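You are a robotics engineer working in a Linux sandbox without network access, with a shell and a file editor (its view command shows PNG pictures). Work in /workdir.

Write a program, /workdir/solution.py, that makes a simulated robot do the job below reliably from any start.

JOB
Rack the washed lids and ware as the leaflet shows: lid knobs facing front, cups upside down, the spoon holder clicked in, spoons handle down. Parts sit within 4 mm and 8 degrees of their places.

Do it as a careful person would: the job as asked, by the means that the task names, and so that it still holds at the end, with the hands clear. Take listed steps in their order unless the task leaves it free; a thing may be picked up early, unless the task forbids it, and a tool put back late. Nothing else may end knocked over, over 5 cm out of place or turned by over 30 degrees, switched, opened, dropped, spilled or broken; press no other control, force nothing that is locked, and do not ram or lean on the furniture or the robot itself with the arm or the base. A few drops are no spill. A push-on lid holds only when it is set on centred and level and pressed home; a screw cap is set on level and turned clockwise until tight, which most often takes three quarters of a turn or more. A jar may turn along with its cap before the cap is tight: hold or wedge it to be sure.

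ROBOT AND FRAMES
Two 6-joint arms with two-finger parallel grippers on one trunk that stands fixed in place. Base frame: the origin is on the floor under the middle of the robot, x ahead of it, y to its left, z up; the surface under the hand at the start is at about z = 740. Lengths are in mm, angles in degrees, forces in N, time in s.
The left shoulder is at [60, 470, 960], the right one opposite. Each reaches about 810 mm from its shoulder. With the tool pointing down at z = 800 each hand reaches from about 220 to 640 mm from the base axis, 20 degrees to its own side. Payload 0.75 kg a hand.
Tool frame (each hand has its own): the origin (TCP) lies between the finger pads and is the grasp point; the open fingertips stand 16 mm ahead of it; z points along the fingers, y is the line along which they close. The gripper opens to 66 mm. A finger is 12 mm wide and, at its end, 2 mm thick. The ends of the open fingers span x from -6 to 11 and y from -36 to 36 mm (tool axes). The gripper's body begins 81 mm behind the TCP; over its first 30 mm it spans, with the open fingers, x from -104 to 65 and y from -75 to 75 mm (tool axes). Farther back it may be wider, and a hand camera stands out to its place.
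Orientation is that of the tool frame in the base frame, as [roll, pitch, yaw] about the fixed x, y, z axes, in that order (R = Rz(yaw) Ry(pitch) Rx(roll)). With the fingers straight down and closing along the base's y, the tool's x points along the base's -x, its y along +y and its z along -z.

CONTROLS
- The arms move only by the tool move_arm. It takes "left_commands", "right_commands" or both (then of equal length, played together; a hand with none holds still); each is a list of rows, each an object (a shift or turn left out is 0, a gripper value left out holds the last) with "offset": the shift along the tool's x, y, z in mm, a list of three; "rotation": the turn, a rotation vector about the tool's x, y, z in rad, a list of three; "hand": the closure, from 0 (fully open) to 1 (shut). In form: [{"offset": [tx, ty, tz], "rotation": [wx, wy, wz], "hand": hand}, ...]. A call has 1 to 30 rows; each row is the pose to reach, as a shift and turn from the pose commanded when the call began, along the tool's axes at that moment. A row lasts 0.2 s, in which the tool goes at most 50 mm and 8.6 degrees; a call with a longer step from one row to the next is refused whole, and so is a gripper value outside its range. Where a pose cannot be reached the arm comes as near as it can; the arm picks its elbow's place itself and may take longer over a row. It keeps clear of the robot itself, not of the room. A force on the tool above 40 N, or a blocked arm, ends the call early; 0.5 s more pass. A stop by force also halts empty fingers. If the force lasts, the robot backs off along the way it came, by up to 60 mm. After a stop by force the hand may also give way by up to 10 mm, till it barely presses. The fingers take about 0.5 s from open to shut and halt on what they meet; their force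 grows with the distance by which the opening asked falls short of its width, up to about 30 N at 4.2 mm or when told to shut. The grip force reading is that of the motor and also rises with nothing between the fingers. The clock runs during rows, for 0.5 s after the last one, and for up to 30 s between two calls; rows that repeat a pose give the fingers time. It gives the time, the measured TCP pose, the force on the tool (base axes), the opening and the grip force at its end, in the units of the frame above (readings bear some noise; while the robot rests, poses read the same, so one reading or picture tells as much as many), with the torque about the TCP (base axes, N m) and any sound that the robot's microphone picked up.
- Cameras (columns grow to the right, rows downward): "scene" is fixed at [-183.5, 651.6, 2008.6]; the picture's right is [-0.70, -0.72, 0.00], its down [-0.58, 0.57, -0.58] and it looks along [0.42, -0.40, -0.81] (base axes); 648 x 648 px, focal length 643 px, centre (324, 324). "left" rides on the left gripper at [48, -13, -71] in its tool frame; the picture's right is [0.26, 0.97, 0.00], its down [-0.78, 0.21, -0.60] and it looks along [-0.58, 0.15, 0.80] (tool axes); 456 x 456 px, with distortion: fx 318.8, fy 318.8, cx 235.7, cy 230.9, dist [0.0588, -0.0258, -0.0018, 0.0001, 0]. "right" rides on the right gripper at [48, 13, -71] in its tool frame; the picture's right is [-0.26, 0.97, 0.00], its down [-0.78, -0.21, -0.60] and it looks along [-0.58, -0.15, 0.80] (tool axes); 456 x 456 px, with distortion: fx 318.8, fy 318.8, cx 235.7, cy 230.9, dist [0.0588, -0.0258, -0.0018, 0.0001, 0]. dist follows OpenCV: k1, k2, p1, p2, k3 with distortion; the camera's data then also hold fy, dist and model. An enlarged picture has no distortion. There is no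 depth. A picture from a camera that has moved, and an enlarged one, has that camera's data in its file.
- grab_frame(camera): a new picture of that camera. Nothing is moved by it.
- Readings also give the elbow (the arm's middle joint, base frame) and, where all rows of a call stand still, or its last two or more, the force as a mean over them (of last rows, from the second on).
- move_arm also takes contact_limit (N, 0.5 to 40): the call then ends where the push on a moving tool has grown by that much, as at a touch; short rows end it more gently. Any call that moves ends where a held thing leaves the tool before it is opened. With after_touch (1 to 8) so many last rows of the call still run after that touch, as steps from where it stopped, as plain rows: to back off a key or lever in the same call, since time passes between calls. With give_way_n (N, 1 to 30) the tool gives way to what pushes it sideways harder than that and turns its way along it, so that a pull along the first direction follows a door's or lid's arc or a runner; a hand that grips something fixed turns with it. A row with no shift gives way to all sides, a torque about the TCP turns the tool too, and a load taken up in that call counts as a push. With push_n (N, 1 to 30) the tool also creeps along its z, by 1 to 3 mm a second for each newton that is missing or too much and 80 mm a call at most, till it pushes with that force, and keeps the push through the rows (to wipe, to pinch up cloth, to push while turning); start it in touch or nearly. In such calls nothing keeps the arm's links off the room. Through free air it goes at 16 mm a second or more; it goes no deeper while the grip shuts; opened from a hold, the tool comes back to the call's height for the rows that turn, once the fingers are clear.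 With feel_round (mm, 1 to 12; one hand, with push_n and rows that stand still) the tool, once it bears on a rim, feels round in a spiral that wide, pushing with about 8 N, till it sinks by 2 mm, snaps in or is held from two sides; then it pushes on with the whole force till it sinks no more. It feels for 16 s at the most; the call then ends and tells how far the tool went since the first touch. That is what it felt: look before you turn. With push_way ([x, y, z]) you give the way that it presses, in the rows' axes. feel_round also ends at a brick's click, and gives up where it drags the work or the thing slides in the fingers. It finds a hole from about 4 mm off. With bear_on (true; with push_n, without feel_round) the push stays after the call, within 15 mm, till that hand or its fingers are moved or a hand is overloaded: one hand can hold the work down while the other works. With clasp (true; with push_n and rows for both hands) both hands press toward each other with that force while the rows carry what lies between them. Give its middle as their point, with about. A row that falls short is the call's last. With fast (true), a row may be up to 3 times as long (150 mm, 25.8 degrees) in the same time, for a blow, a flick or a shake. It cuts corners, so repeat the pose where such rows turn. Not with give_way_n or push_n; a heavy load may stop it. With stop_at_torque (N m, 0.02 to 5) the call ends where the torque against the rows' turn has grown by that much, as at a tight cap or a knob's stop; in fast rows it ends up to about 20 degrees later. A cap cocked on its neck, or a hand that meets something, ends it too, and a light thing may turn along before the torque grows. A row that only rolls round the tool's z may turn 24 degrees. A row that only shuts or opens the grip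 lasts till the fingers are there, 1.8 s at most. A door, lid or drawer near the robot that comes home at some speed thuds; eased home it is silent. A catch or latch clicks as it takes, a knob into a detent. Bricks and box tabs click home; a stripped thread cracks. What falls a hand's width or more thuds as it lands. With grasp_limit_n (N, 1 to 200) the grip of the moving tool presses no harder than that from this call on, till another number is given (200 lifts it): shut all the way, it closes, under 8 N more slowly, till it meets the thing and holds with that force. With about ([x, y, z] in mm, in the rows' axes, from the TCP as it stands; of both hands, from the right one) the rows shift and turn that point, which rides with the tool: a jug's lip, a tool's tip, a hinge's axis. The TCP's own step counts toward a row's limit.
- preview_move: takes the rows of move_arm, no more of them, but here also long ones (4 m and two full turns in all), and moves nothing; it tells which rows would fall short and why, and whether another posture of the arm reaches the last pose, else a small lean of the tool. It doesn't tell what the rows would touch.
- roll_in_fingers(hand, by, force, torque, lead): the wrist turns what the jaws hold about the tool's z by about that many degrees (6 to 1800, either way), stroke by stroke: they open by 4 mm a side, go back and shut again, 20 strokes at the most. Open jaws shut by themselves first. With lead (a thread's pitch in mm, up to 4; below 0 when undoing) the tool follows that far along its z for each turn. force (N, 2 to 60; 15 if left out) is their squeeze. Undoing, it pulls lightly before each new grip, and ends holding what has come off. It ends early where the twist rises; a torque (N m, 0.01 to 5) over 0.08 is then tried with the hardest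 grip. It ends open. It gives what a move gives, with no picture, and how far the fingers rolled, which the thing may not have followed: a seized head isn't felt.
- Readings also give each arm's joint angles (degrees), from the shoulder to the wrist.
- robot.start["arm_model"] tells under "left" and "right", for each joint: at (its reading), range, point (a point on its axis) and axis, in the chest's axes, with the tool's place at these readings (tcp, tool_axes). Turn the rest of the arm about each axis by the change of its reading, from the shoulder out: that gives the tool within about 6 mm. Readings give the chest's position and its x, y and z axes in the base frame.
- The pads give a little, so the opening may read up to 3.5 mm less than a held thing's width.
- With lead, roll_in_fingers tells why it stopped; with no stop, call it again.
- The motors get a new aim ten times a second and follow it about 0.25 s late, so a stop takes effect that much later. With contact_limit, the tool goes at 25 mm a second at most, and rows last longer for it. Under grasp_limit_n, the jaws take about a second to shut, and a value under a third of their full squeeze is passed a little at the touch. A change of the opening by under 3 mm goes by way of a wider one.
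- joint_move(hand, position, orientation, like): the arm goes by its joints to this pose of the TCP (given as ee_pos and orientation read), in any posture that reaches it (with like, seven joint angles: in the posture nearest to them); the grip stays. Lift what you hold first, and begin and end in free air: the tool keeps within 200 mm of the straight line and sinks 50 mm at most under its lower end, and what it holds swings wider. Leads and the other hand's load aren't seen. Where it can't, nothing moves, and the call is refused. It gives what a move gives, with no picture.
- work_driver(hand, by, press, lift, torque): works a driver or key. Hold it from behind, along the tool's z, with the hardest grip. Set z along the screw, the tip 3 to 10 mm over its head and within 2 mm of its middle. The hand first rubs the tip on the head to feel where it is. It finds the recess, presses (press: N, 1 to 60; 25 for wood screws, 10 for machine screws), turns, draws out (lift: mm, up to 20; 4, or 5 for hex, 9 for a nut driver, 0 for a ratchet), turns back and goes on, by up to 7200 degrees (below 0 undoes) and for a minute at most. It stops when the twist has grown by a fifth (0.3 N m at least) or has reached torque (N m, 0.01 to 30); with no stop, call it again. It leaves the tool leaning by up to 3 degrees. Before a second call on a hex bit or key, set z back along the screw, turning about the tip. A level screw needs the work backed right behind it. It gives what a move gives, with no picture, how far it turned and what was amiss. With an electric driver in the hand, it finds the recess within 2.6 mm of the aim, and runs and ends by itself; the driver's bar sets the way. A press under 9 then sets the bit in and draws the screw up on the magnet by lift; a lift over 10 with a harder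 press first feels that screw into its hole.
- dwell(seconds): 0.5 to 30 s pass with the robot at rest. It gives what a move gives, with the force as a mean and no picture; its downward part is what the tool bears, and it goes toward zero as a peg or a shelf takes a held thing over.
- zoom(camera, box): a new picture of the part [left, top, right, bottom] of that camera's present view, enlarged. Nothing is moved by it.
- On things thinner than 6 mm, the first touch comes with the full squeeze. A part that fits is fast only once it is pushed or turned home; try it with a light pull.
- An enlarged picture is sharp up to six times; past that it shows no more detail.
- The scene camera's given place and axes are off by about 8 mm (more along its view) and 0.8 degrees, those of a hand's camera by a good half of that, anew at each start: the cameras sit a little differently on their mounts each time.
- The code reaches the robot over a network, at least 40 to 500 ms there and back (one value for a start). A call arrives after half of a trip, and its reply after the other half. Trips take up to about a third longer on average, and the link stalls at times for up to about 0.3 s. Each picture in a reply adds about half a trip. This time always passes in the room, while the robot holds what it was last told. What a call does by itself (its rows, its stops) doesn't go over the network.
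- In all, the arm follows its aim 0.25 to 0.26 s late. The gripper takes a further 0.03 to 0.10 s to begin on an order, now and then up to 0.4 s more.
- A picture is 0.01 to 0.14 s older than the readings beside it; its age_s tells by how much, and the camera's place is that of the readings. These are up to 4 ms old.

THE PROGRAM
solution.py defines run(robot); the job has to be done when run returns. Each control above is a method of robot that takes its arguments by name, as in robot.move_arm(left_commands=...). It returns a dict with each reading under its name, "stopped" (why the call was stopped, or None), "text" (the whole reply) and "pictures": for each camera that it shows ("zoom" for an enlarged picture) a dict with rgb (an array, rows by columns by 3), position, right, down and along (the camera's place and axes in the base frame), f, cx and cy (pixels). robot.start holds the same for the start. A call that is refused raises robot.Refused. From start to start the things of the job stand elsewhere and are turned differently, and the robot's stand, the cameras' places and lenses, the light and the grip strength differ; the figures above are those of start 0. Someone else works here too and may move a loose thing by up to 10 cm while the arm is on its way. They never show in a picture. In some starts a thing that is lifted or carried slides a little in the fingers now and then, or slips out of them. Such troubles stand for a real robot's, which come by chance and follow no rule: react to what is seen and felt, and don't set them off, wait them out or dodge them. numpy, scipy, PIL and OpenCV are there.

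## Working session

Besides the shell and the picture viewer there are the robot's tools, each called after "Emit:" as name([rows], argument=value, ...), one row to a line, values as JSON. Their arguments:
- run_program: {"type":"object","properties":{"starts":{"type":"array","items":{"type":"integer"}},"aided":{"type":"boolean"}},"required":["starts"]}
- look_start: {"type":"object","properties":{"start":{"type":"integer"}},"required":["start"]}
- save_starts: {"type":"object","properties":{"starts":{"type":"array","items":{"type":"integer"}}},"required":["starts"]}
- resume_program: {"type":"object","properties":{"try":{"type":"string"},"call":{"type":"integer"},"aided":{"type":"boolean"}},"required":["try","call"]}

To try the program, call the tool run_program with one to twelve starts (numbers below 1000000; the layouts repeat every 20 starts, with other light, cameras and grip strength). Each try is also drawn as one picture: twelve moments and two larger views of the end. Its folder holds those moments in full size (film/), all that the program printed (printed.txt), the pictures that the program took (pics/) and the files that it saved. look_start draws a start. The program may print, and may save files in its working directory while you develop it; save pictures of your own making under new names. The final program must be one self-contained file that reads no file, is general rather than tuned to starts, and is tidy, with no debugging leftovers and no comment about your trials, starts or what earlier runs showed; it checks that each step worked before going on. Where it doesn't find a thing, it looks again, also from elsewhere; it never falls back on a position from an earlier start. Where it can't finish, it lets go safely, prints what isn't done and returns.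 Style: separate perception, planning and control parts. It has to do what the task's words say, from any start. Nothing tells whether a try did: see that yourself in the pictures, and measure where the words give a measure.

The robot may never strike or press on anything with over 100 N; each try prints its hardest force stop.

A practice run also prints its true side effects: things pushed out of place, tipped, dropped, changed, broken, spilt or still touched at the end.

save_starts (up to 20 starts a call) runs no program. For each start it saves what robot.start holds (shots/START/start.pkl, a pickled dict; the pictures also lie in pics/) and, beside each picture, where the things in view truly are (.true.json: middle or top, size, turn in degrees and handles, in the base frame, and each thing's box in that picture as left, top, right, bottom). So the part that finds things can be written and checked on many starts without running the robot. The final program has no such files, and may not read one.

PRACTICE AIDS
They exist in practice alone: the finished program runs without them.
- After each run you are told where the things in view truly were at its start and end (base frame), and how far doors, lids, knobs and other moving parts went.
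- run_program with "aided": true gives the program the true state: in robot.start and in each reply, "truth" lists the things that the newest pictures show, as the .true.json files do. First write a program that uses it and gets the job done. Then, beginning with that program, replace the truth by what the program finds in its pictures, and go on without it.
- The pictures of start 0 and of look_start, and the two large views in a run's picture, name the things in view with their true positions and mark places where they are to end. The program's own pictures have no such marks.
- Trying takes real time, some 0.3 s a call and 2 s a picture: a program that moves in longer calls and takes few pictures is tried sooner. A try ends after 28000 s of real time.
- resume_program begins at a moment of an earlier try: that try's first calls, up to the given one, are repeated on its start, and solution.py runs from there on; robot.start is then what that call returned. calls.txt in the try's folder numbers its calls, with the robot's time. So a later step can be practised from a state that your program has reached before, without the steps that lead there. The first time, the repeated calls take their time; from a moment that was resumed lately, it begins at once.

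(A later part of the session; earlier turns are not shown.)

```bash
cd /workdir/dev; cat src/55_grips.py src/60_control.py
```

```text
class Grips:
    """The ways to hold one kind of thing, and the turns that leave it looking the same.

    Each way has a tool pose in the thing's frame, a cost, the width that it spans and the opening that it needs.
    """

    def __init__(self, choices, spins):
        self.tools, self.costs, self.widths, self.openings = (np.array(column) for column in zip(*choices))
        self.spins = np.array(spins)


def pinches(point, depth, tilts, width, opening, cost=0.0, stance=np.eye(4)):
    """Tool poses from above that close along y on a point, depth behind the fingertips, tilted about y."""
    return [(shift(*point) @ stance @ rot_y(tilt) @ DOWN @ rot_z(flip) @ shift(-PAD_MIDDLE, 0, depth - FINGERTIP),
             cost + (tilt / 55) ** 2, width, opening) for tilt in tilts for flip in (0, 180)]


def make_grips():
    round_spins = rot_z(np.arange(0, 360, 8))
    grips = {kind: Grips(pinches([0, 0, height - 6], 9, (0, 12, 24, 36, 48), 41, 62), round_spins)
             for kind, (_, height) in LID_SIZES.items()}
    grips["tumbler"] = Grips(pinches([0, 0, 72], 8, (0, 15, 30, 40, 48, 56, 64, 72, 85), 49, 66), round_spins)
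    grips["bowl"] = Grips(pinches([0, 0, 23], 9, (0, 15, 30, 42, 55), 53, 66), round_spins)
    wall = [pinch for tilt in range(-40, 41, 10)
            for pinch in pinches([0, 82.3, 5 + 5 * abs(math.sin(tilt * DEG))], 0, [tilt], 3.5, 16, 0, rot_x(-20.5))]
    grips["plate"] = Grips(wall, round_spins)
    tubes = pinches([18, 0, 52], 9, range(-30, 46, 15), 25, 44)
    for azimuth in (-25, 0, 25):
        tubes += pinches([54, 0, 52], 9, (0, 15, 30, 42, 54), 25, 44, 0.6 + abs(azimuth) / 40, rot_z(azimuth))
    grips["holder"] = Grips(tubes, rot_z([0, 180]))
    handle = [pinch for x in (4, 10, 16) for pinch in pinches([x, 0, 0], 6, range(0, 51, 10), 8, 24)]
    grips["spoon"] = Grips(handle + pinches([51, 0, -1], 5.5, (20, 30, 38, 45), 26.5, 37, 1.0), rot_x([0, 180]))
    return grips


GRIPS = make_grips()
HOLDER_PRESSES = Grips([press for azimuth in range(0, 360, 30) for press in pinches([18, 0, 62], 0, (15, 28, 40, 50), 0, 0, 0, rot_z(azimuth))],
                       rot_z([0, 180]))  # shut fingers in the mouth of a middle tube
BACK_OFF, LIFT = 50.0, 40.0


class Hold:
    """How a thing sits in a hand: its pose in the tool frame, the fingers' width on it and the opening that frees it."""

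    def __init__(self, thing, pose, width, opening):
        self.thing, self.pose, self.width, self.opening = thing, pose, width, opening

    def grips(self):
        return Grips([(inverse(self.pose), 0.0, self.width, self.opening)], GRIPS[self.thing.kind].spins)


class Station:
    """Poses at which a thing may be taken or let go. The open hand comes and goes along its fingers, the load straight up and down."""

    def __init__(self, poses, obstacles, rise=LIFT, costs=0.0, place=None):
        self.poses, self.obstacles, self.rise, self.place = np.reshape(poses, (-1, 4, 4)), obstacles, rise, place
        self.costs = np.broadcast_to(costs, len(self.poses))
        self.taker = None  # for a station in the air: the one at which the other hand takes over

    def options(self, body, grips):
        """The tool poses for each grip, and their costs as far as the arm's reach goes."""
        tools = (self.poses[:, None] @ grips.spins).reshape(-1, 4, 4) @ grips.tools[:, None]
        ends = (tools, tools @ shift(z=-BACK_OFF), shift(z=self.rise) @ tools)
        strains = np.nan_to_num(np.max([strain(body.solve(end)) for end in ends], 0), nan=np.inf, posinf=np.inf)
        return tools, strains + np.repeat(self.costs, len(grips.spins))

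    def crowding(self, body, tool, width, opening):
        """A cost for how near the arm comes to other things; infinite if it would touch one."""
        gap = body.holding(opening).least_gap(body.line(tool, tool @ shift(z=-BACK_OFF), 25), self.obstacles, 0.5)
        if gap > 0.5:
            gap = min(gap, body.holding(width).least_gap(body.line(tool, shift(z=self.rise) @ tool, 25)[1:], self.obstacles, 0.5))
        return (max(10 - gap, 0) / 6) ** 2 if gap > 0.5 else np.inf


class Transfer:
    """A grip's cost, its tool pose at each of some stations, its width and its opening."""

    def __init__(self, cost=np.inf, tools=None, width=None, opening=None):
        self.cost, self.tools, self.width, self.opening = cost, tools, width, opening


def plan_transfer(body, grips, stations, worst=np.inf):
    """The best grip that serves all stations; one of infinite cost if none costs less than worst."""
    tools, costs = zip(*(station.options(body, grips) for station in stations))
    checked = set()
    while True:
        totals = grips.costs + sum(cost.min(1) for cost in costs)
        grip = totals.argmin()
        if totals[grip] >= worst:
            return Transfer()
        picks = [(k, grip, cost[grip].argmin()) for k, cost in enumerate(costs)]
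        pending = [pick for pick in picks if pick not in checked]
        if not pending:
            return Transfer(totals[grip], [tools[k][grip, i] for k, _, i in picks], grips.widths[grip], grips.openings[grip])
        k, _, i = pending[-1]
        costs[k][grip, i] += stations[k].crowding(body, tools[k][grip, i], grips.widths[grip], grips.openings[grip])
        checked.add(pending[-1])


def changeovers(room, thing, giver):
    """Stations at which an arm can leave a thing to be taken anew: free spots, and for the plate also the other hand."""
    obstacles = room.near_work([thing])
    stations = [Station(spot, obstacles) for spot in room.free_spots(thing) if thing.held or norm(spot - thing.pose) > 20]
    for x, y in grid([330, 400], [-80, 0, 80]) if thing.kind == "plate" else ():
        given, taken = (Station(shift(x, y, 250), obstacles + Solids.box([-500, y, 200], [900, y + 900 * sign, 900]), 0.0)
                        for sign in (MIRROR[giver], -MIRROR[giver]))
        given.taker = taken
        stations.append(given)
    return stations


def plan_leg(bodies, holds, room, thing, target):
    """The arm for the next leg of a thing's way to a station, and where that leg ends: there, or at a changeover."""
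    def first_cost(side, end, worst):
        if thing.held:
            return plan_transfer(bodies[side], holds[side].grips(), [end], worst).cost
        return plan_transfer(bodies[side], GRIPS[thing.kind], [start, end], worst).cost

    start, least, leg = Station(thing.pose, room.near_work([thing])), np.inf, (None, None)
    sides = [side for side in SIDES if not thing.held or holds[side] and holds[side].thing is thing]
    for side in sides:
        cost = first_cost(side, target, least)
        if cost < least:
            least, leg = cost, (side, target)
    extra = {"tumbler": 1.5, "plate": 2.5}.get(thing.kind, 10.0)
    for side in sides if least > extra else ():
        for end in changeovers(room, thing, side):
            cost = extra + first_cost(side, end, least - extra)
            if cost < least:
                cost += min(plan_transfer(bodies[taker], GRIPS[thing.kind], [end.taker or end, target], least - cost).cost
                            for taker in ([other(side)] if end.taker else SIDES))
            if cost < least:
                least, leg = cost, (side, end)
    return leg


# ======================================================================================================================
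# Control
# ======================================================================================================================

HELD_UP = 7.0  # a tool that stays this far above its aim is resting on something


class Setback(Exception):
    """A step did not work."""


def order(robot, control, **arguments):
    try:
        return getattr(robot, control)(**arguments)
    except robot.Refused as refusal:
        raise Setback(f"{control} was refused: {refusal}") from None


def joint_readings(reply, side):
    angles, sign = reply[side + "_joint angles"], MIRROR[side]
    return np.array([sign * angles[0], angles[1], angles[3], sign * angles[4], angles[5], sign * angles[6]], float)


class Arm:
    """Moves one arm in the world frame. Its joints are soft and have friction, so their aims lead the angles wanted."""

    def __init__(self, robot, side, calibration):
        self.robot, self.side, self.calibration = robot, side, calibration
        self.hold = None
        self.snapped = False  # whether something has been heard to snap home
        self.read(robot.start)
        self.forget_aim()

    def forget_aim(self):
        """After a stop the aim is only roughly known: it is about where the arm stands."""
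        self.aim, self.push, self.trim, self.adrift = self.readings, np.zeros(6), np.zeros(6), True

    def read(self, reply):
        self.reply, self.width = reply, reply[self.side + "_width"]
        self.snapped |= any(sound in str(reply.get("heard")) for sound in ("snap", "click"))
        pose = shift(*reply[self.side + "_ee_pos"])
        pose[:3, :3] = Rotation.from_euler("xyz", reply[self.side + "_orientation"], degrees=True).as_matrix()
        self.readings = nearest_joints(inverse(shoulder_pose(self.side)) @ pose, joint_readings(reply, self.side))

    @property
    def thing(self):
        return self.hold.thing if self.hold else None

    @property
    def joints(self):
        return self.readings + self.calibration.offsets(self.side)

    @property
    def body(self):
        load = (self.thing.shape, self.hold.pose) if self.hold else None
        return Body(self.side, self.calibration.shoulder(self.side), self.width, load)

    @property
    def tool(self):
        return self.calibration.shoulder(self.side) @ tool_pose(self.joints)

    def lead(self, joints, push):
        """The aims at which the joints come to these angles when pushed in these directions."""
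        torques = gravity_torques(joints)
        sag = torques * [0, 0.13, 0.13, 0.5, 0.15, 0] + [0, 0.2, 0, 0, 0, 0]
        friction = np.array([0.12, 0.3 + 0.07 * abs(torques[1]), 0.4, 0.18, 0.16, 0.12])
        return joints - self.calibration.offsets(self.side) - sag + push * friction + self.trim

    def take_command(self):
        """Gives the arm an aim where it stands, so that later rows have a known pose to count from."""
        self.push, self.trim = np.zeros(6), np.zeros(6)
        aim = self.lead(self.joints, self.push)
        pose, sign = shoulder_pose(self.side) @ tool_pose(aim), MIRROR[self.side]
        self.read(order(
            self.robot, "joint_move", hand=self.side, position=pose[:3, 3].tolist(),
            orientation=(Rotation.from_matrix(pose[:3, :3]).as_euler("xyz") / DEG).tolist(),
            like=[float(a) for a in (sign * aim[0], aim[1], 0, aim[2], sign * aim[3], aim[4], sign * aim[5])]))
        self.aim, self.adrift = aim, False

    def play(self, aims):
        """Sends joint aims, one for each row."""
        for first in range(0, len(aims), 30):
            part = aims[first:first + 30]
            twists = to_twist(inverse(tool_pose(self.aim)) @ tool_pose(part))
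            rows = [{"offset": t[:3].tolist(), "rotation": (t[3:] * DEG).tolist()} for t in twists]
            self.read(order(self.robot, "move_arm", **{self.side + "_commands": rows}))
            self.aim, stop = part[-1], self.reply["stopped"] or "out of reach" * ("out of reach" in self.reply["text"])
            if stop:
                self.forget_aim()
            self.mind_load()
            if stop:
                raise Setback(f"the {self.side} arm was stopped: {stop}")

    def mind_load(self):
        """Keeps a held thing's pose up to date, and notices when the fingers have closed on nothing."""
        thing = self.thing
        if thing:
            thing.pose = self.tool @ self.hold.pose
            if self.width < 1.2 or "left the tool" in str(self.reply.get("stopped")):
                self.hold, thing.held, thing.lost = None, False, True
                thing.pose[2, 3] = min(thing.pose[2, 3], thing.first_pose[2, 3])
                raise Setback(f"the {thing.kind} has slipped out of the {self.side} hand")

    def follow(self, path):
        """Passes through postures, one for each row."""
        if np.isnan(path).any():
            raise Setback(f"the {self.side} arm cannot reach that far")
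        aims, last = [], self.joints
        for joints in path:
            moving = abs(joints - last) * JOINT_LEVERS > 0.45
            self.push, last = np.where(moving, np.sign(joints - last), self.push), np.where(moving, joints, last)
            aims.append(self.lead(joints, self.push))
        easing = math.ceil(travel_length(self.aim, aims[0]) / 16)
        self.play(np.vstack([between_joints(self.aim, aims[0], np.arange(1, easing) / easing), aims]))

    def travel(self, corners, step=None):
        """Goes through postures in straight joins, easing off at each. A row is at most step millimetres long."""
        if self.adrift:
            self.take_command()
        step = step or (24.0 if self.hold else 38.0)
        path = []
        for start, end in zip(corners, corners[1:]):
            tools = tool_pose(between_joints(start, end, np.linspace(0, 1, 13)))
            twists = to_twist(inverse(tools[:-1]) @ tools[1:])
            count = math.ceil(12 * max(norm(twists[:, :3], axis=1).max(), 5.5 * norm(twists[:, 3:], axis=1).max(), 0.1) / step)
            speeds = np.r_[0.25, 0.6, np.ones(max(count - 1, 0)), 0.6, 0.25]
            path += list(between_joints(start, end, np.cumsum(speeds) / speeds.sum()))
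        self.trim = self.trim / 2
        self.follow(np.array(path))

    def slide(self, tool, step=8.0):
        """Takes the tool along a straight line."""
        self.follow(self.body.line(self.tool, tool, step)[1:])

    def miss(self, tool, points):
        """How far points that ride with the tool are from where they would be at this tool pose."""
        return apply(self.tool, points) - apply(tool, points)

    def steer(self, tool):
        """Trims the aims by what the joints now lack of a tool pose."""
        errors = np.nan_to_num(self.body.solve(tool, loosely=True) - self.joints)
        self.trim = np.clip(self.trim + np.where(errors * self.push > 0, 0.65, 0.35) * errors, -1.0, 1.0)

    def settle(self, tool, tolerance=1.0, points=np.zeros((1, 3)), weights=(1, 1, 1), tries=12):
        """Goes to a tool pose and corrects the aim till the points are within the tolerance; gives how far off they stay."""
        for attempt in range(tries + 1):
            miss = norm(self.miss(tool, points) * weights, axis=1).max()
            if miss < tolerance * max(1, attempt / 6) or attempt == tries:
                return miss
            if attempt:
                self.steer(tool)
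            self.slide(tool)

    def let_down(self, tool, heights, points, most_lag=HELD_UP):
        """Goes down through heights over a tool pose, steering at each, and gives the height at which it ends or is held up."""
        self.snapped = False
        for height in heights:
            self.follow(self.body.solve(shift(z=height) @ tool, loosely=True)[None])
            lag = self.miss(shift(z=height) @ tool, points)[:, 2].mean()
            if lag > most_lag or self.snapped:
                break
            self.steer(shift(z=height + lag * (0.2 if height > 4 else 1.0)) @ tool)
        return height + lag

    def ease(self):
        """Stops pressing: brings the aim back to where the arm stands."""
        self.push, self.trim = np.zeros(6), np.zeros(6)
        self.follow(self.joints[None])

    def pause(self):
        """Lets things come to rest, and takes fresh readings."""
        self.read(order(self.robot, "dwell", seconds=0.5))
        self.mind_load()

    def set_opening(self, opening):
        if opening == 0 or abs(opening - self.width) > 1:
            hand = float(np.clip(1 - opening / FULL_OPENING, 0, 1))
            self.read(order(self.robot, "move_arm", **{self.side + "_commands": [{"hand": hand}]}))
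            if self.reply["stopped"]:
                self.forget_aim()


class Cameras:
    """Takes pictures and gives them their true poses."""

    def __init__(self, robot, calibration, arms):
        self.robot, self.calibration, self.arms = robot, calibration, arms
        self.lenses = robot.start["pictures"]
        self.scene_pose, self.scene_trusted = calibration.trunk() @ camera_pose(self.lenses["scene"]), False

    def blockers(self, name, without=None):
        """The robot as it stands, but for one held thing."""
        return Solids.join([ROBOT_TABLE] + [arm.body.solids(arm.joints, arm.thing is not without) for arm in self.arms.values()])

    def camera(self, name, without=None):
        pose = self.scene_pose if name == "scene" else self.calibration.camera(name, self.arms[name].readings)
        return Camera(self.lenses[name], pose, self.blockers(name, without))

    def take(self, name, points=None, border=0.0, without=None):
        """A view from a camera, enlarged to some points with a border of so many millimetres if they are given."""
        camera = self.camera(name, without)
        half = np.inf
        if points is not None:
            pixels = np.clip(camera.project(points), 0, camera.size)
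            half = max(np.ptp(pixels, axis=0).max() / 2 + border * camera.focal / norm(points.mean(0) - camera.eye), camera.size[0] / 11)
        if half < 0.42 * camera.size[0]:
            middle = np.clip((pixels.min(0) + pixels.max(0)) / 2, half + 1, camera.size - half - 1).astype(int)
            box = [int(v) for v in np.r_[middle - int(half), middle + int(half)]]
            picture = order(self.robot, "zoom", camera=name, box=box)["pictures"]["zoom"]
        else:
            picture = order(self.robot, "grab_frame", camera=name)["pictures"][name]
        if name == "scene":
            return View(picture, self.scene_pose, camera.blockers)
        arm = self.arms[name]
        arm.readings = nearest_joints(inverse(shoulder_pose(name)) @ camera_pose(picture) @ inverse(camera_mount(name)), arm.readings)
        return View(picture, self.calibration.camera(name, arm.readings), camera.blockers)
```

```bash
cd /workdir/dev; cat src/40_perception.py
```

```text
# ======================================================================================================================
# Perception
# ======================================================================================================================

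def camera_pose(picture):
    left, _, right = np.linalg.svd(np.c_[picture["right"], picture["down"], picture["along"]])
    pose = shift(*picture["position"])
    pose[:3, :3] = left @ right
    return pose


def sample(image, pixels):
    """The image's values at pixels of any array shape; zero outside it."""
    flat = np.reshape(pixels, (-1, 2)).astype(np.float32)
    padded = np.pad(flat, ((0, -len(flat) % 1024), (0, 0))).reshape(-1, 1024, 2)
    values = cv2.remap(image, padded, None, cv2.INTER_LINEAR)
    return values.reshape(-1, *image.shape[2:])[:len(flat)].reshape(pixels.shape[:-1] + image.shape[2:])


def gradients(image, smoothing):
    smooth = cv2.GaussianBlur(image, (0, 0), smoothing)
    return cv2.Sobel(smooth, cv2.CV_32F, 1, 0, scale=1 / 8), cv2.Sobel(smooth, cv2.CV_32F, 0, 1, scale=1 / 8)


def edge_field(gx, gy, faint):
    """Each pixel's edge as a vector at twice its angle, whose length tends to 1 for edges stronger than faint."""
    field = np.dstack([(gx * gx - gy * gy).sum(2), 2 * (gx * gy).sum(2)])
    return field / ((gx * gx + gy * gy).sum(2, keepdims=True) + np.float32(faint ** 2))


def doubled(normals):
    return np.stack([normals[..., 0] ** 2 - normals[..., 1] ** 2, 2 * normals[..., 0] * normals[..., 1]], -1)


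class Camera:
    """The lens that took a picture, a true pose for it, and the parts of the robot that stand in its way."""

    def __init__(self, picture, pose, blockers=Solids()):
        self.pose, self.eye, self.blockers = pose, pose[:3, 3], blockers
        self.focal, self.centre = picture["f"], np.array([picture["cx"], picture["cy"]]) - 0.5
        self.lens, self.size = picture.get("dist"), np.array(np.shape(picture["rgb"])[1::-1])

    def project(self, points):
        local = (points - self.eye) @ self.pose[:3, :3]
        flat = local[..., :2] / np.maximum(local[..., 2:], 1.0)
        if self.lens is not None:
            k1, k2, p1, p2, _ = self.lens
            x, y = flat[..., 0], flat[..., 1]
            square = np.minimum(x * x + y * y, 1.6)
            gain = 1 + k1 * square + k2 * square ** 2
            flat = np.stack([x * gain + 2 * p1 * x * y + p2 * (square + 2 * x * x),
                             y * gain + 2 * p2 * x * y + p1 * (square + 2 * y * y)], -1)
        return flat * self.focal + self.centre

    def sees(self, points, others=Solids()):
        pixels = self.project(points)
        seen = ((pixels > 3) & (pixels < self.size - 4)).all(1)
        seen &= (points - self.eye) @ self.pose[:3, 2] > 20
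        near = points[seen] + 1.5 * unit(self.eye - points[seen])
        seen[seen] = ~(self.blockers + others).hide(self.eye, near)
        return seen


class View(Camera):
    """A picture with its camera."""

    def __init__(self, picture, pose, blockers):
        super().__init__(picture, pose, blockers)
        self.rgb = np.asarray(picture["rgb"], np.float32)[..., :3]
        self.gx, self.gy = gradients(self.rgb, 0.8)
        self.faint = 1.0 + 2.5 * np.percentile(norm(np.dstack([self.gx, self.gy])[::3, ::3], axis=2), 30)
        self.fields = {}

    def field(self, blur):
        """The edge field, blurred by so many pixels but kept at its height."""
        blur = 2 ** (round(2 * math.log2(max(blur, 0.7))) / 2)
        if blur not in self.fields:
            self.fields[blur] = cv2.GaussianBlur(edge_field(self.gx, self.gy, 1.5 * self.faint), (0, 0), blur) * math.hypot(1, blur / 1.5)
        return self.fields[blur]


class Outline:
    """The edges of a shape that one view should show when the shape is near a pose."""

    def __init__(self, shape, pose, view, others):
        self.view = view
        points, tangents, outward, shades, outmost = shape.edges(apply(inverse(pose), view.eye))
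        seen = view.sees(apply(pose, points), others)
        self.share = seen.sum() / max(len(seen), 1)
        self.points, self.tangents = points[seen], tangents[seen]
        pixels, normals = self.trace(pose)
        signs = np.sign(((view.project(apply(pose, self.points + 0.1 * outward[seen])) - pixels) * normals).sum(1))
        self.shades, self.outs = shades[seen] * signs, outmost[seen] * (shades[seen] == 0) * signs
        self.distance = np.median(norm(apply(pose, self.points) - view.eye, axis=1)) if seen.any() else 1000.0
        self.scale = view.focal / self.distance

    def __len__(self):
        return len(self.points)

    def trace(self, poses, every=1):
        points, tangents = self.points[::every], self.tangents[::every]
        pixels = self.view.project(apply(poses, points))
        along = self.view.project(apply(poses, points + 0.1 * tangents)) - pixels
        return pixels, unit(along[..., ::-1] * [1, -1])

    def scores(self, poses, blur):
        """How well the picture's edges agree with the shape at each pose, with a leeway of blur millimetres.

        An edge just outside the outline counts against a pose: the outline then lies on something that the steel mirrors.
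        """
        every = 1 + len(self) // 160
        pixels, normals = self.trace(poses, every)
        field, ways = self.view.field(blur * self.scale), doubled(normals)
        outside = pixels + normals * self.outs[::every, None] * max((1.6 + 1.6 * blur) * self.scale, 3.0)
        beyond = np.maximum((sample(field, outside) * ways).sum(-1), 0) * abs(self.outs[::every])
        return ((sample(field, pixels) * ways).sum(-1) - 0.6 * beyond).mean(-1)

    def match(self, pose, reach):
        """The picture's edge beside each point: where it is, its normal, how far off it is, and whether there is one."""
        pixels, normals = self.trace(pose)
        steps = np.arange(-reach - 0.5, reach + 0.6, 0.5)
        spots = pixels[:, None] + steps[:, None] * normals[:, None]
        gx, gy = sample(self.view.gx, spots), sample(self.view.gy, spots)
        nx, ny = normals[:, 0, None, None], normals[:, 1, None, None]
        across = gx * nx + gy * ny
        strength = norm(across, axis=2)
        middle = strength[:, 1:-1]
        peaks = (middle >= strength[:, :-2]) & (middle > strength[:, 2:]) & (middle > self.view.faint)
        peaks &= ((strength > 1.7 * norm(gx * ny - gy * nx, axis=2)) & (across.sum(2) * self.shades[:, None] <= 0))[:, 1:-1]
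        merit = peaks * np.sqrt(middle) * np.exp(-(steps[1:-1] / reach) ** 2)
        rows, best = np.arange(len(self)), merit.argmax(1) + 1
        before, at, after = (strength[rows, best + k] for k in (-1, 0, 1))
        offsets = steps[best] + 0.25 * (before - after) / np.minimum(before - 2 * at + after, -1e-6)
        found = merit.max(1) > 0
        offsets = np.where(found, offsets, 0)
        return pixels + offsets[:, None] * normals, normals, offsets, found


class Fit:
    """The pose near a guess at which a shape's edges lie best on those in some views.

    The guess may be off by spread (three shifts, three turns) in the frame pivot, and each camera a little off its place.
    support is the share of the edges in view that were found (supports: for each view), seen how much of the shape was in
    view, summed over the views, and covariance is in the pivot's axes.
    """

    def __init__(self, shape, guess, spread, views, others=Solids(), pivot=None, search=True, leeway=1.0):
        self.shape, self.guess, self.views, self.others, self.leeway = shape, guess, views, others, leeway
        self.spread = np.maximum(np.array(spread, float), 1e-3)
        self.pivot = guess if pivot is None else pivot
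        reaches = (2.5, 2.0, 1.2, 0.9) if search else (5.0, 4.0, 3.0, 2.0, 1.5, 1.0)
        results = [self.refine(start, reaches) for start in (self.search() if search else [np.zeros(6)])]
        self.score, self.twist, self.covariance, self.supports, shares = max(results, key=lambda result: result[0])
        self.pose, self.seen = self.pose_at(self.twist), float(np.sum(shares))
        self.support = float(np.dot(list(self.supports.values()), shares)) / max(self.seen, 1e-6)

    def pose_at(self, twists):
        return self.pivot @ from_twist(twists) @ inverse(self.pivot) @ self.guess

    def outlines(self, twist):
        outlines = {k: Outline(self.shape, self.pose_at(twist), view, self.others) for k, view in enumerate(self.views)}
        return {k: outline for k, outline in outlines.items() if len(outline) >= 12}

    def unlikelihood(self, twists):
        return 0.012 * np.log1p((twists / self.spread) ** 2).sum(-1)

    def search(self):
        """Tries many poses, keeps the best and scatters new ones ever closer round them. Gives a few that differ."""
        random = np.random.default_rng(0)
        twists = random.normal(size=(1500, 6)) * self.spread * random.choice([0.3, 0.6, 1.0, 1.6], (1500, 1))
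        best, levers = np.zeros((1, 6)), np.array([1, 1, 1, 0.8, 0.8, 0.8])
        for blur, scatter in ((2.4, 0.35), (1.4, 0.25), (0.9, 0.15), (0.7, 0.0)):
            poses, outlines = self.pose_at(twists), self.outlines(best[0]).values()
            scores = sum(o.scores(poses, blur) * o.share for o in outlines) / max(sum(o.share for o in outlines), 1e-6)
            ranked, best = twists[np.argsort(self.unlikelihood(twists) - scores)], []
            while len(ranked) and len(best) < 20:
                best.append(ranked[0])
                ranked = ranked[norm((ranked - ranked[0]) * levers, axis=1) > (1.0 if scatter else 2.0)]
            steps = random.normal(size=(35 * len(best), 6)) * np.minimum(self.spread, 8) * scatter
            twists = np.vstack([best, np.repeat(best, 35, 0) + steps * random.choice([0.4, 1.0], (len(steps), 1))])
        return best[:4]

    def refine(self, twist, reaches):
        """Matches edges and solves for the pose and the cameras' shifts, within ever fewer millimetres."""
        values = np.r_[twist, np.zeros(3 * len(self.views))]
        distances = np.array([norm(view.eye - self.guess[:3, 3]) for view in self.views])
        spreads = np.r_[self.spread, np.outer(0.003 * np.minimum(distances, 400) * self.leeway + 1e-3, [1, 1, 3]).ravel()]

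        def seen_from(k, values):
            moved = np.zeros(values.shape[:-1] + (6,))
            moved[..., :3] = values[..., 6 + 3 * k:9 + 3 * k] @ self.views[k].pose[:3, :3].T
            return from_twist(moved) @ self.pose_at(values[..., :6])

        for step, reach in enumerate(reaches):
            outlines = self.outlines(values[:6]) if step % 2 == 0 else outlines
            pixels = {k: reach * max(1.5, 0.8 * o.scale) for k, o in outlines.items()}
            matches = {k: o.match(seen_from(k, values), pixels[k]) for k, o in outlines.items()}
            for _ in range(2):
                information, pull = np.diag(spreads ** -2), values / spreads ** 2
                for k, (targets, normals, _, found) in matches.items():
                    outline, varied = outlines[k], np.r_[:6, 6 + 3 * k:9 + 3 * k]
                    poses = seen_from(k, values + np.vstack([np.zeros(len(values)), 0.01 * np.eye(len(values))[varied]]))
                    errors = ((outline.view.project(apply(poses, outline.points)) - targets) * normals).sum(2)[:, found]
                    slopes = (errors[1:] - errors[0]) / 0.01
                    weights = 1 / (1 + (errors[0] / (0.35 * pixels[k])) ** 2) / max(1.2, 0.8 * outline.scale) ** 2
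                    information[np.ix_(varied, varied)] += (slopes * weights) @ slopes.T
                    pull[varied] += (slopes * weights) @ errors[0]
                covariance = np.linalg.inv(information)
                values = values - covariance @ pull
        shares = [outline.share for outline in outlines.values()]
        score = sum(o.scores(seen_from(k, values), 0.5) * o.share for k, o in outlines.items()) / max(sum(shares), 1e-6)
        score -= self.unlikelihood(values[:6]) + 0.004 * ((values[6:] / spreads[6:]) ** 2).sum()
        return score, values[:6], covariance[:6, :6], {k: match[3].mean() for k, match in matches.items()}, shares


def align_rack(guess, view, window, rolls, depths=(0,)):
    """Swings a guess about the camera, by up to window degrees, till the rack's white wires lie on those in the picture."""
    outline = Outline(RACK, guess, view, Solids())
    margin, size = int(view.focal * math.tan(window * DEG)), view.rgb.shape[:2]
    best = (0.0, guess)
    if len(outline) < 100:
        return best
    light = np.log(view.rgb.mean(2) + 20)
    slopes = [np.pad(g, margin) for g in gradients(light, max(1.0, 1.2 * outline.scale))]
    for roll, depth in itertools.product(rolls, depths):
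        moved = shift(z=depth) @ rot_z(roll)
        pixels, normals = outline.trace(view.pose @ moved @ inverse(view.pose) @ guess)
        columns, rows = np.clip(np.round(pixels).astype(int), 0, np.array(size[::-1]) - 1).T
        scores = 0
        for k in (0, 1):
            template = np.zeros(size, np.float32)
            np.add.at(template, (rows, columns), -normals[:, k] * outline.shades)
            scores = scores + cv2.matchTemplate(slopes[k], template, cv2.TM_CCORR)
        row, column = np.unravel_index(scores.argmax(), scores.shape)
        if scores[row, column] > best[0]:
            middle = np.r_[(pixels.mean(0) - view.centre) / view.focal, 1]
            swing = np.cross(unit(middle), unit(middle + np.array([column - margin, row - margin, 0]) / view.focal))
            best = (scores[row, column], view.pose @ from_twist(np.r_[0, 0, 0, swing / DEG]) @ moved @ inverse(view.pose) @ guess)
    return best


def sight_rack(guess, view, window, others=Solids()):
    """The rack's pose as one view shows it, from a guess that may be off by window degrees as seen from the camera."""
    if window > 0.4:
        rolls = np.arange(-int(0.4 * window), int(0.4 * window) + 1) * 2.0
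        guess = align_rack(guess, view, window, rolls, (-14, 0, 14) if window > 5 else (0,))[1]
    return Fit(RACK, guess, [15, 15, 15, 3, 3, 3], [view], others, pivot=view.pose, search=False, leeway=0.0)


class Calibration:
    """Where the arms, their cameras and the rack truly are, worked out from how the hand cameras see the rack.

    The world frame is the base frame, set level and with z = 0 on the counter. The unknowns are the rack's place, the
    trunk's height and lean, and for each arm the seat of its shoulder, the offsets of its joints and the seat of its camera.
    """

    ARM_SPREADS = [1.2, 1.2, 1.2, 0.12, 0.12, 0.01] + [1.5, 1.5, 2.0, 3.5, 3.5, 3.5] + [4.0, 4.0, 4.0, 0.5, 0.5, 0.5]
    SPREADS = np.array([25.0, 25.0, 4.0] + [3.0, 0.3, 0.3] + 2 * ARM_SPREADS)

    def __init__(self):
        self.values, self.covariance = np.zeros(len(self.SPREADS)), np.diag(self.SPREADS ** 2)
        self.first_rack, self.sightings = np.eye(4), []

    def _arm(self, side, values):
        values = self.values if values is None else values
        return values[..., 6 + 18 * SIDES.index(side):][..., :18], values

    def trunk(self, values=None):
        values = self.values if values is None else values
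        return shift(z=960 - COUNTER) @ from_twist(values[..., [3, 3, 3, 4, 5, 5]] * [0, 0, 1, 1, 1, 0]) @ shift(z=-960)

    def rack(self, values=None):
        values = self.values if values is None else values
        return self.first_rack @ from_twist(values[..., [0, 1, 1, 2, 2, 2]] * [1, 1, 0, 0, 0, 1])

    def shoulder(self, side, values=None):
        arm, values = self._arm(side, values)
        return self.trunk(values) @ shoulder_pose(side) @ from_twist(arm[..., :6])

    def offsets(self, side, values=None):
        return self._arm(side, values)[0][..., 6:12]

    def mount(self, side, values=None):
        return from_twist(self._arm(side, values)[0][..., 12:]) @ camera_mount(side)

    def camera(self, side, readings, values=None):
        return self.shoulder(side, values) @ tool_pose(readings + self.offsets(side, values)) @ self.mount(side, values)

    def _varied(self):
        return self.values + np.vstack([np.zeros(len(self.values)), np.diag(self.SPREADS) * 1e-3])

    def slopes(self, side, readings):
        """How the camera's pose against the rack changes with each unknown, in the camera's axes."""
        values = self._varied()
        poses = inverse(self.rack(values)) @ self.camera(side, readings, values)
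        return to_twist(inverse(poses[0]) @ poses[1:]).T / (self.SPREADS * 1e-3)

    def doubt(self, side, readings):
        """By how many degrees the rack may lie off its expected place in the picture."""
        slopes = self.slopes(side, readings)
        spreads = np.sqrt(np.diag(slopes @ self.covariance @ slopes.T))
        return norm(spreads[:2]) / 330 / DEG + spreads[3:].max()

    def add(self, side, readings, camera_in_rack, covariance):
        self.sightings.append((side, readings, camera_in_rack, covariance + np.diag([0.3] * 3 + [0.05] * 3) ** 2))
        for step in range(5):
            information, pull = np.diag(self.SPREADS ** -2), self.values / self.SPREADS ** 2
            self.misfits = []
            for side, readings, seen, noise in self.sightings:
                error = to_twist(inverse(seen) @ inverse(self.rack()) @ self.camera(side, readings))
                weight = np.linalg.inv(noise)
                self.misfits.append(math.sqrt(error @ weight @ error))
                weight = weight / (1 + (self.misfits[-1] / 5) ** 2 if step > 1 else 1)
                slopes = self.slopes(side, readings)
                information, pull = information + slopes.T @ weight @ slopes, pull + slopes.T @ weight @ error
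            self.covariance = np.linalg.inv(information)
            self.values = self.values - self.covariance @ pull
```

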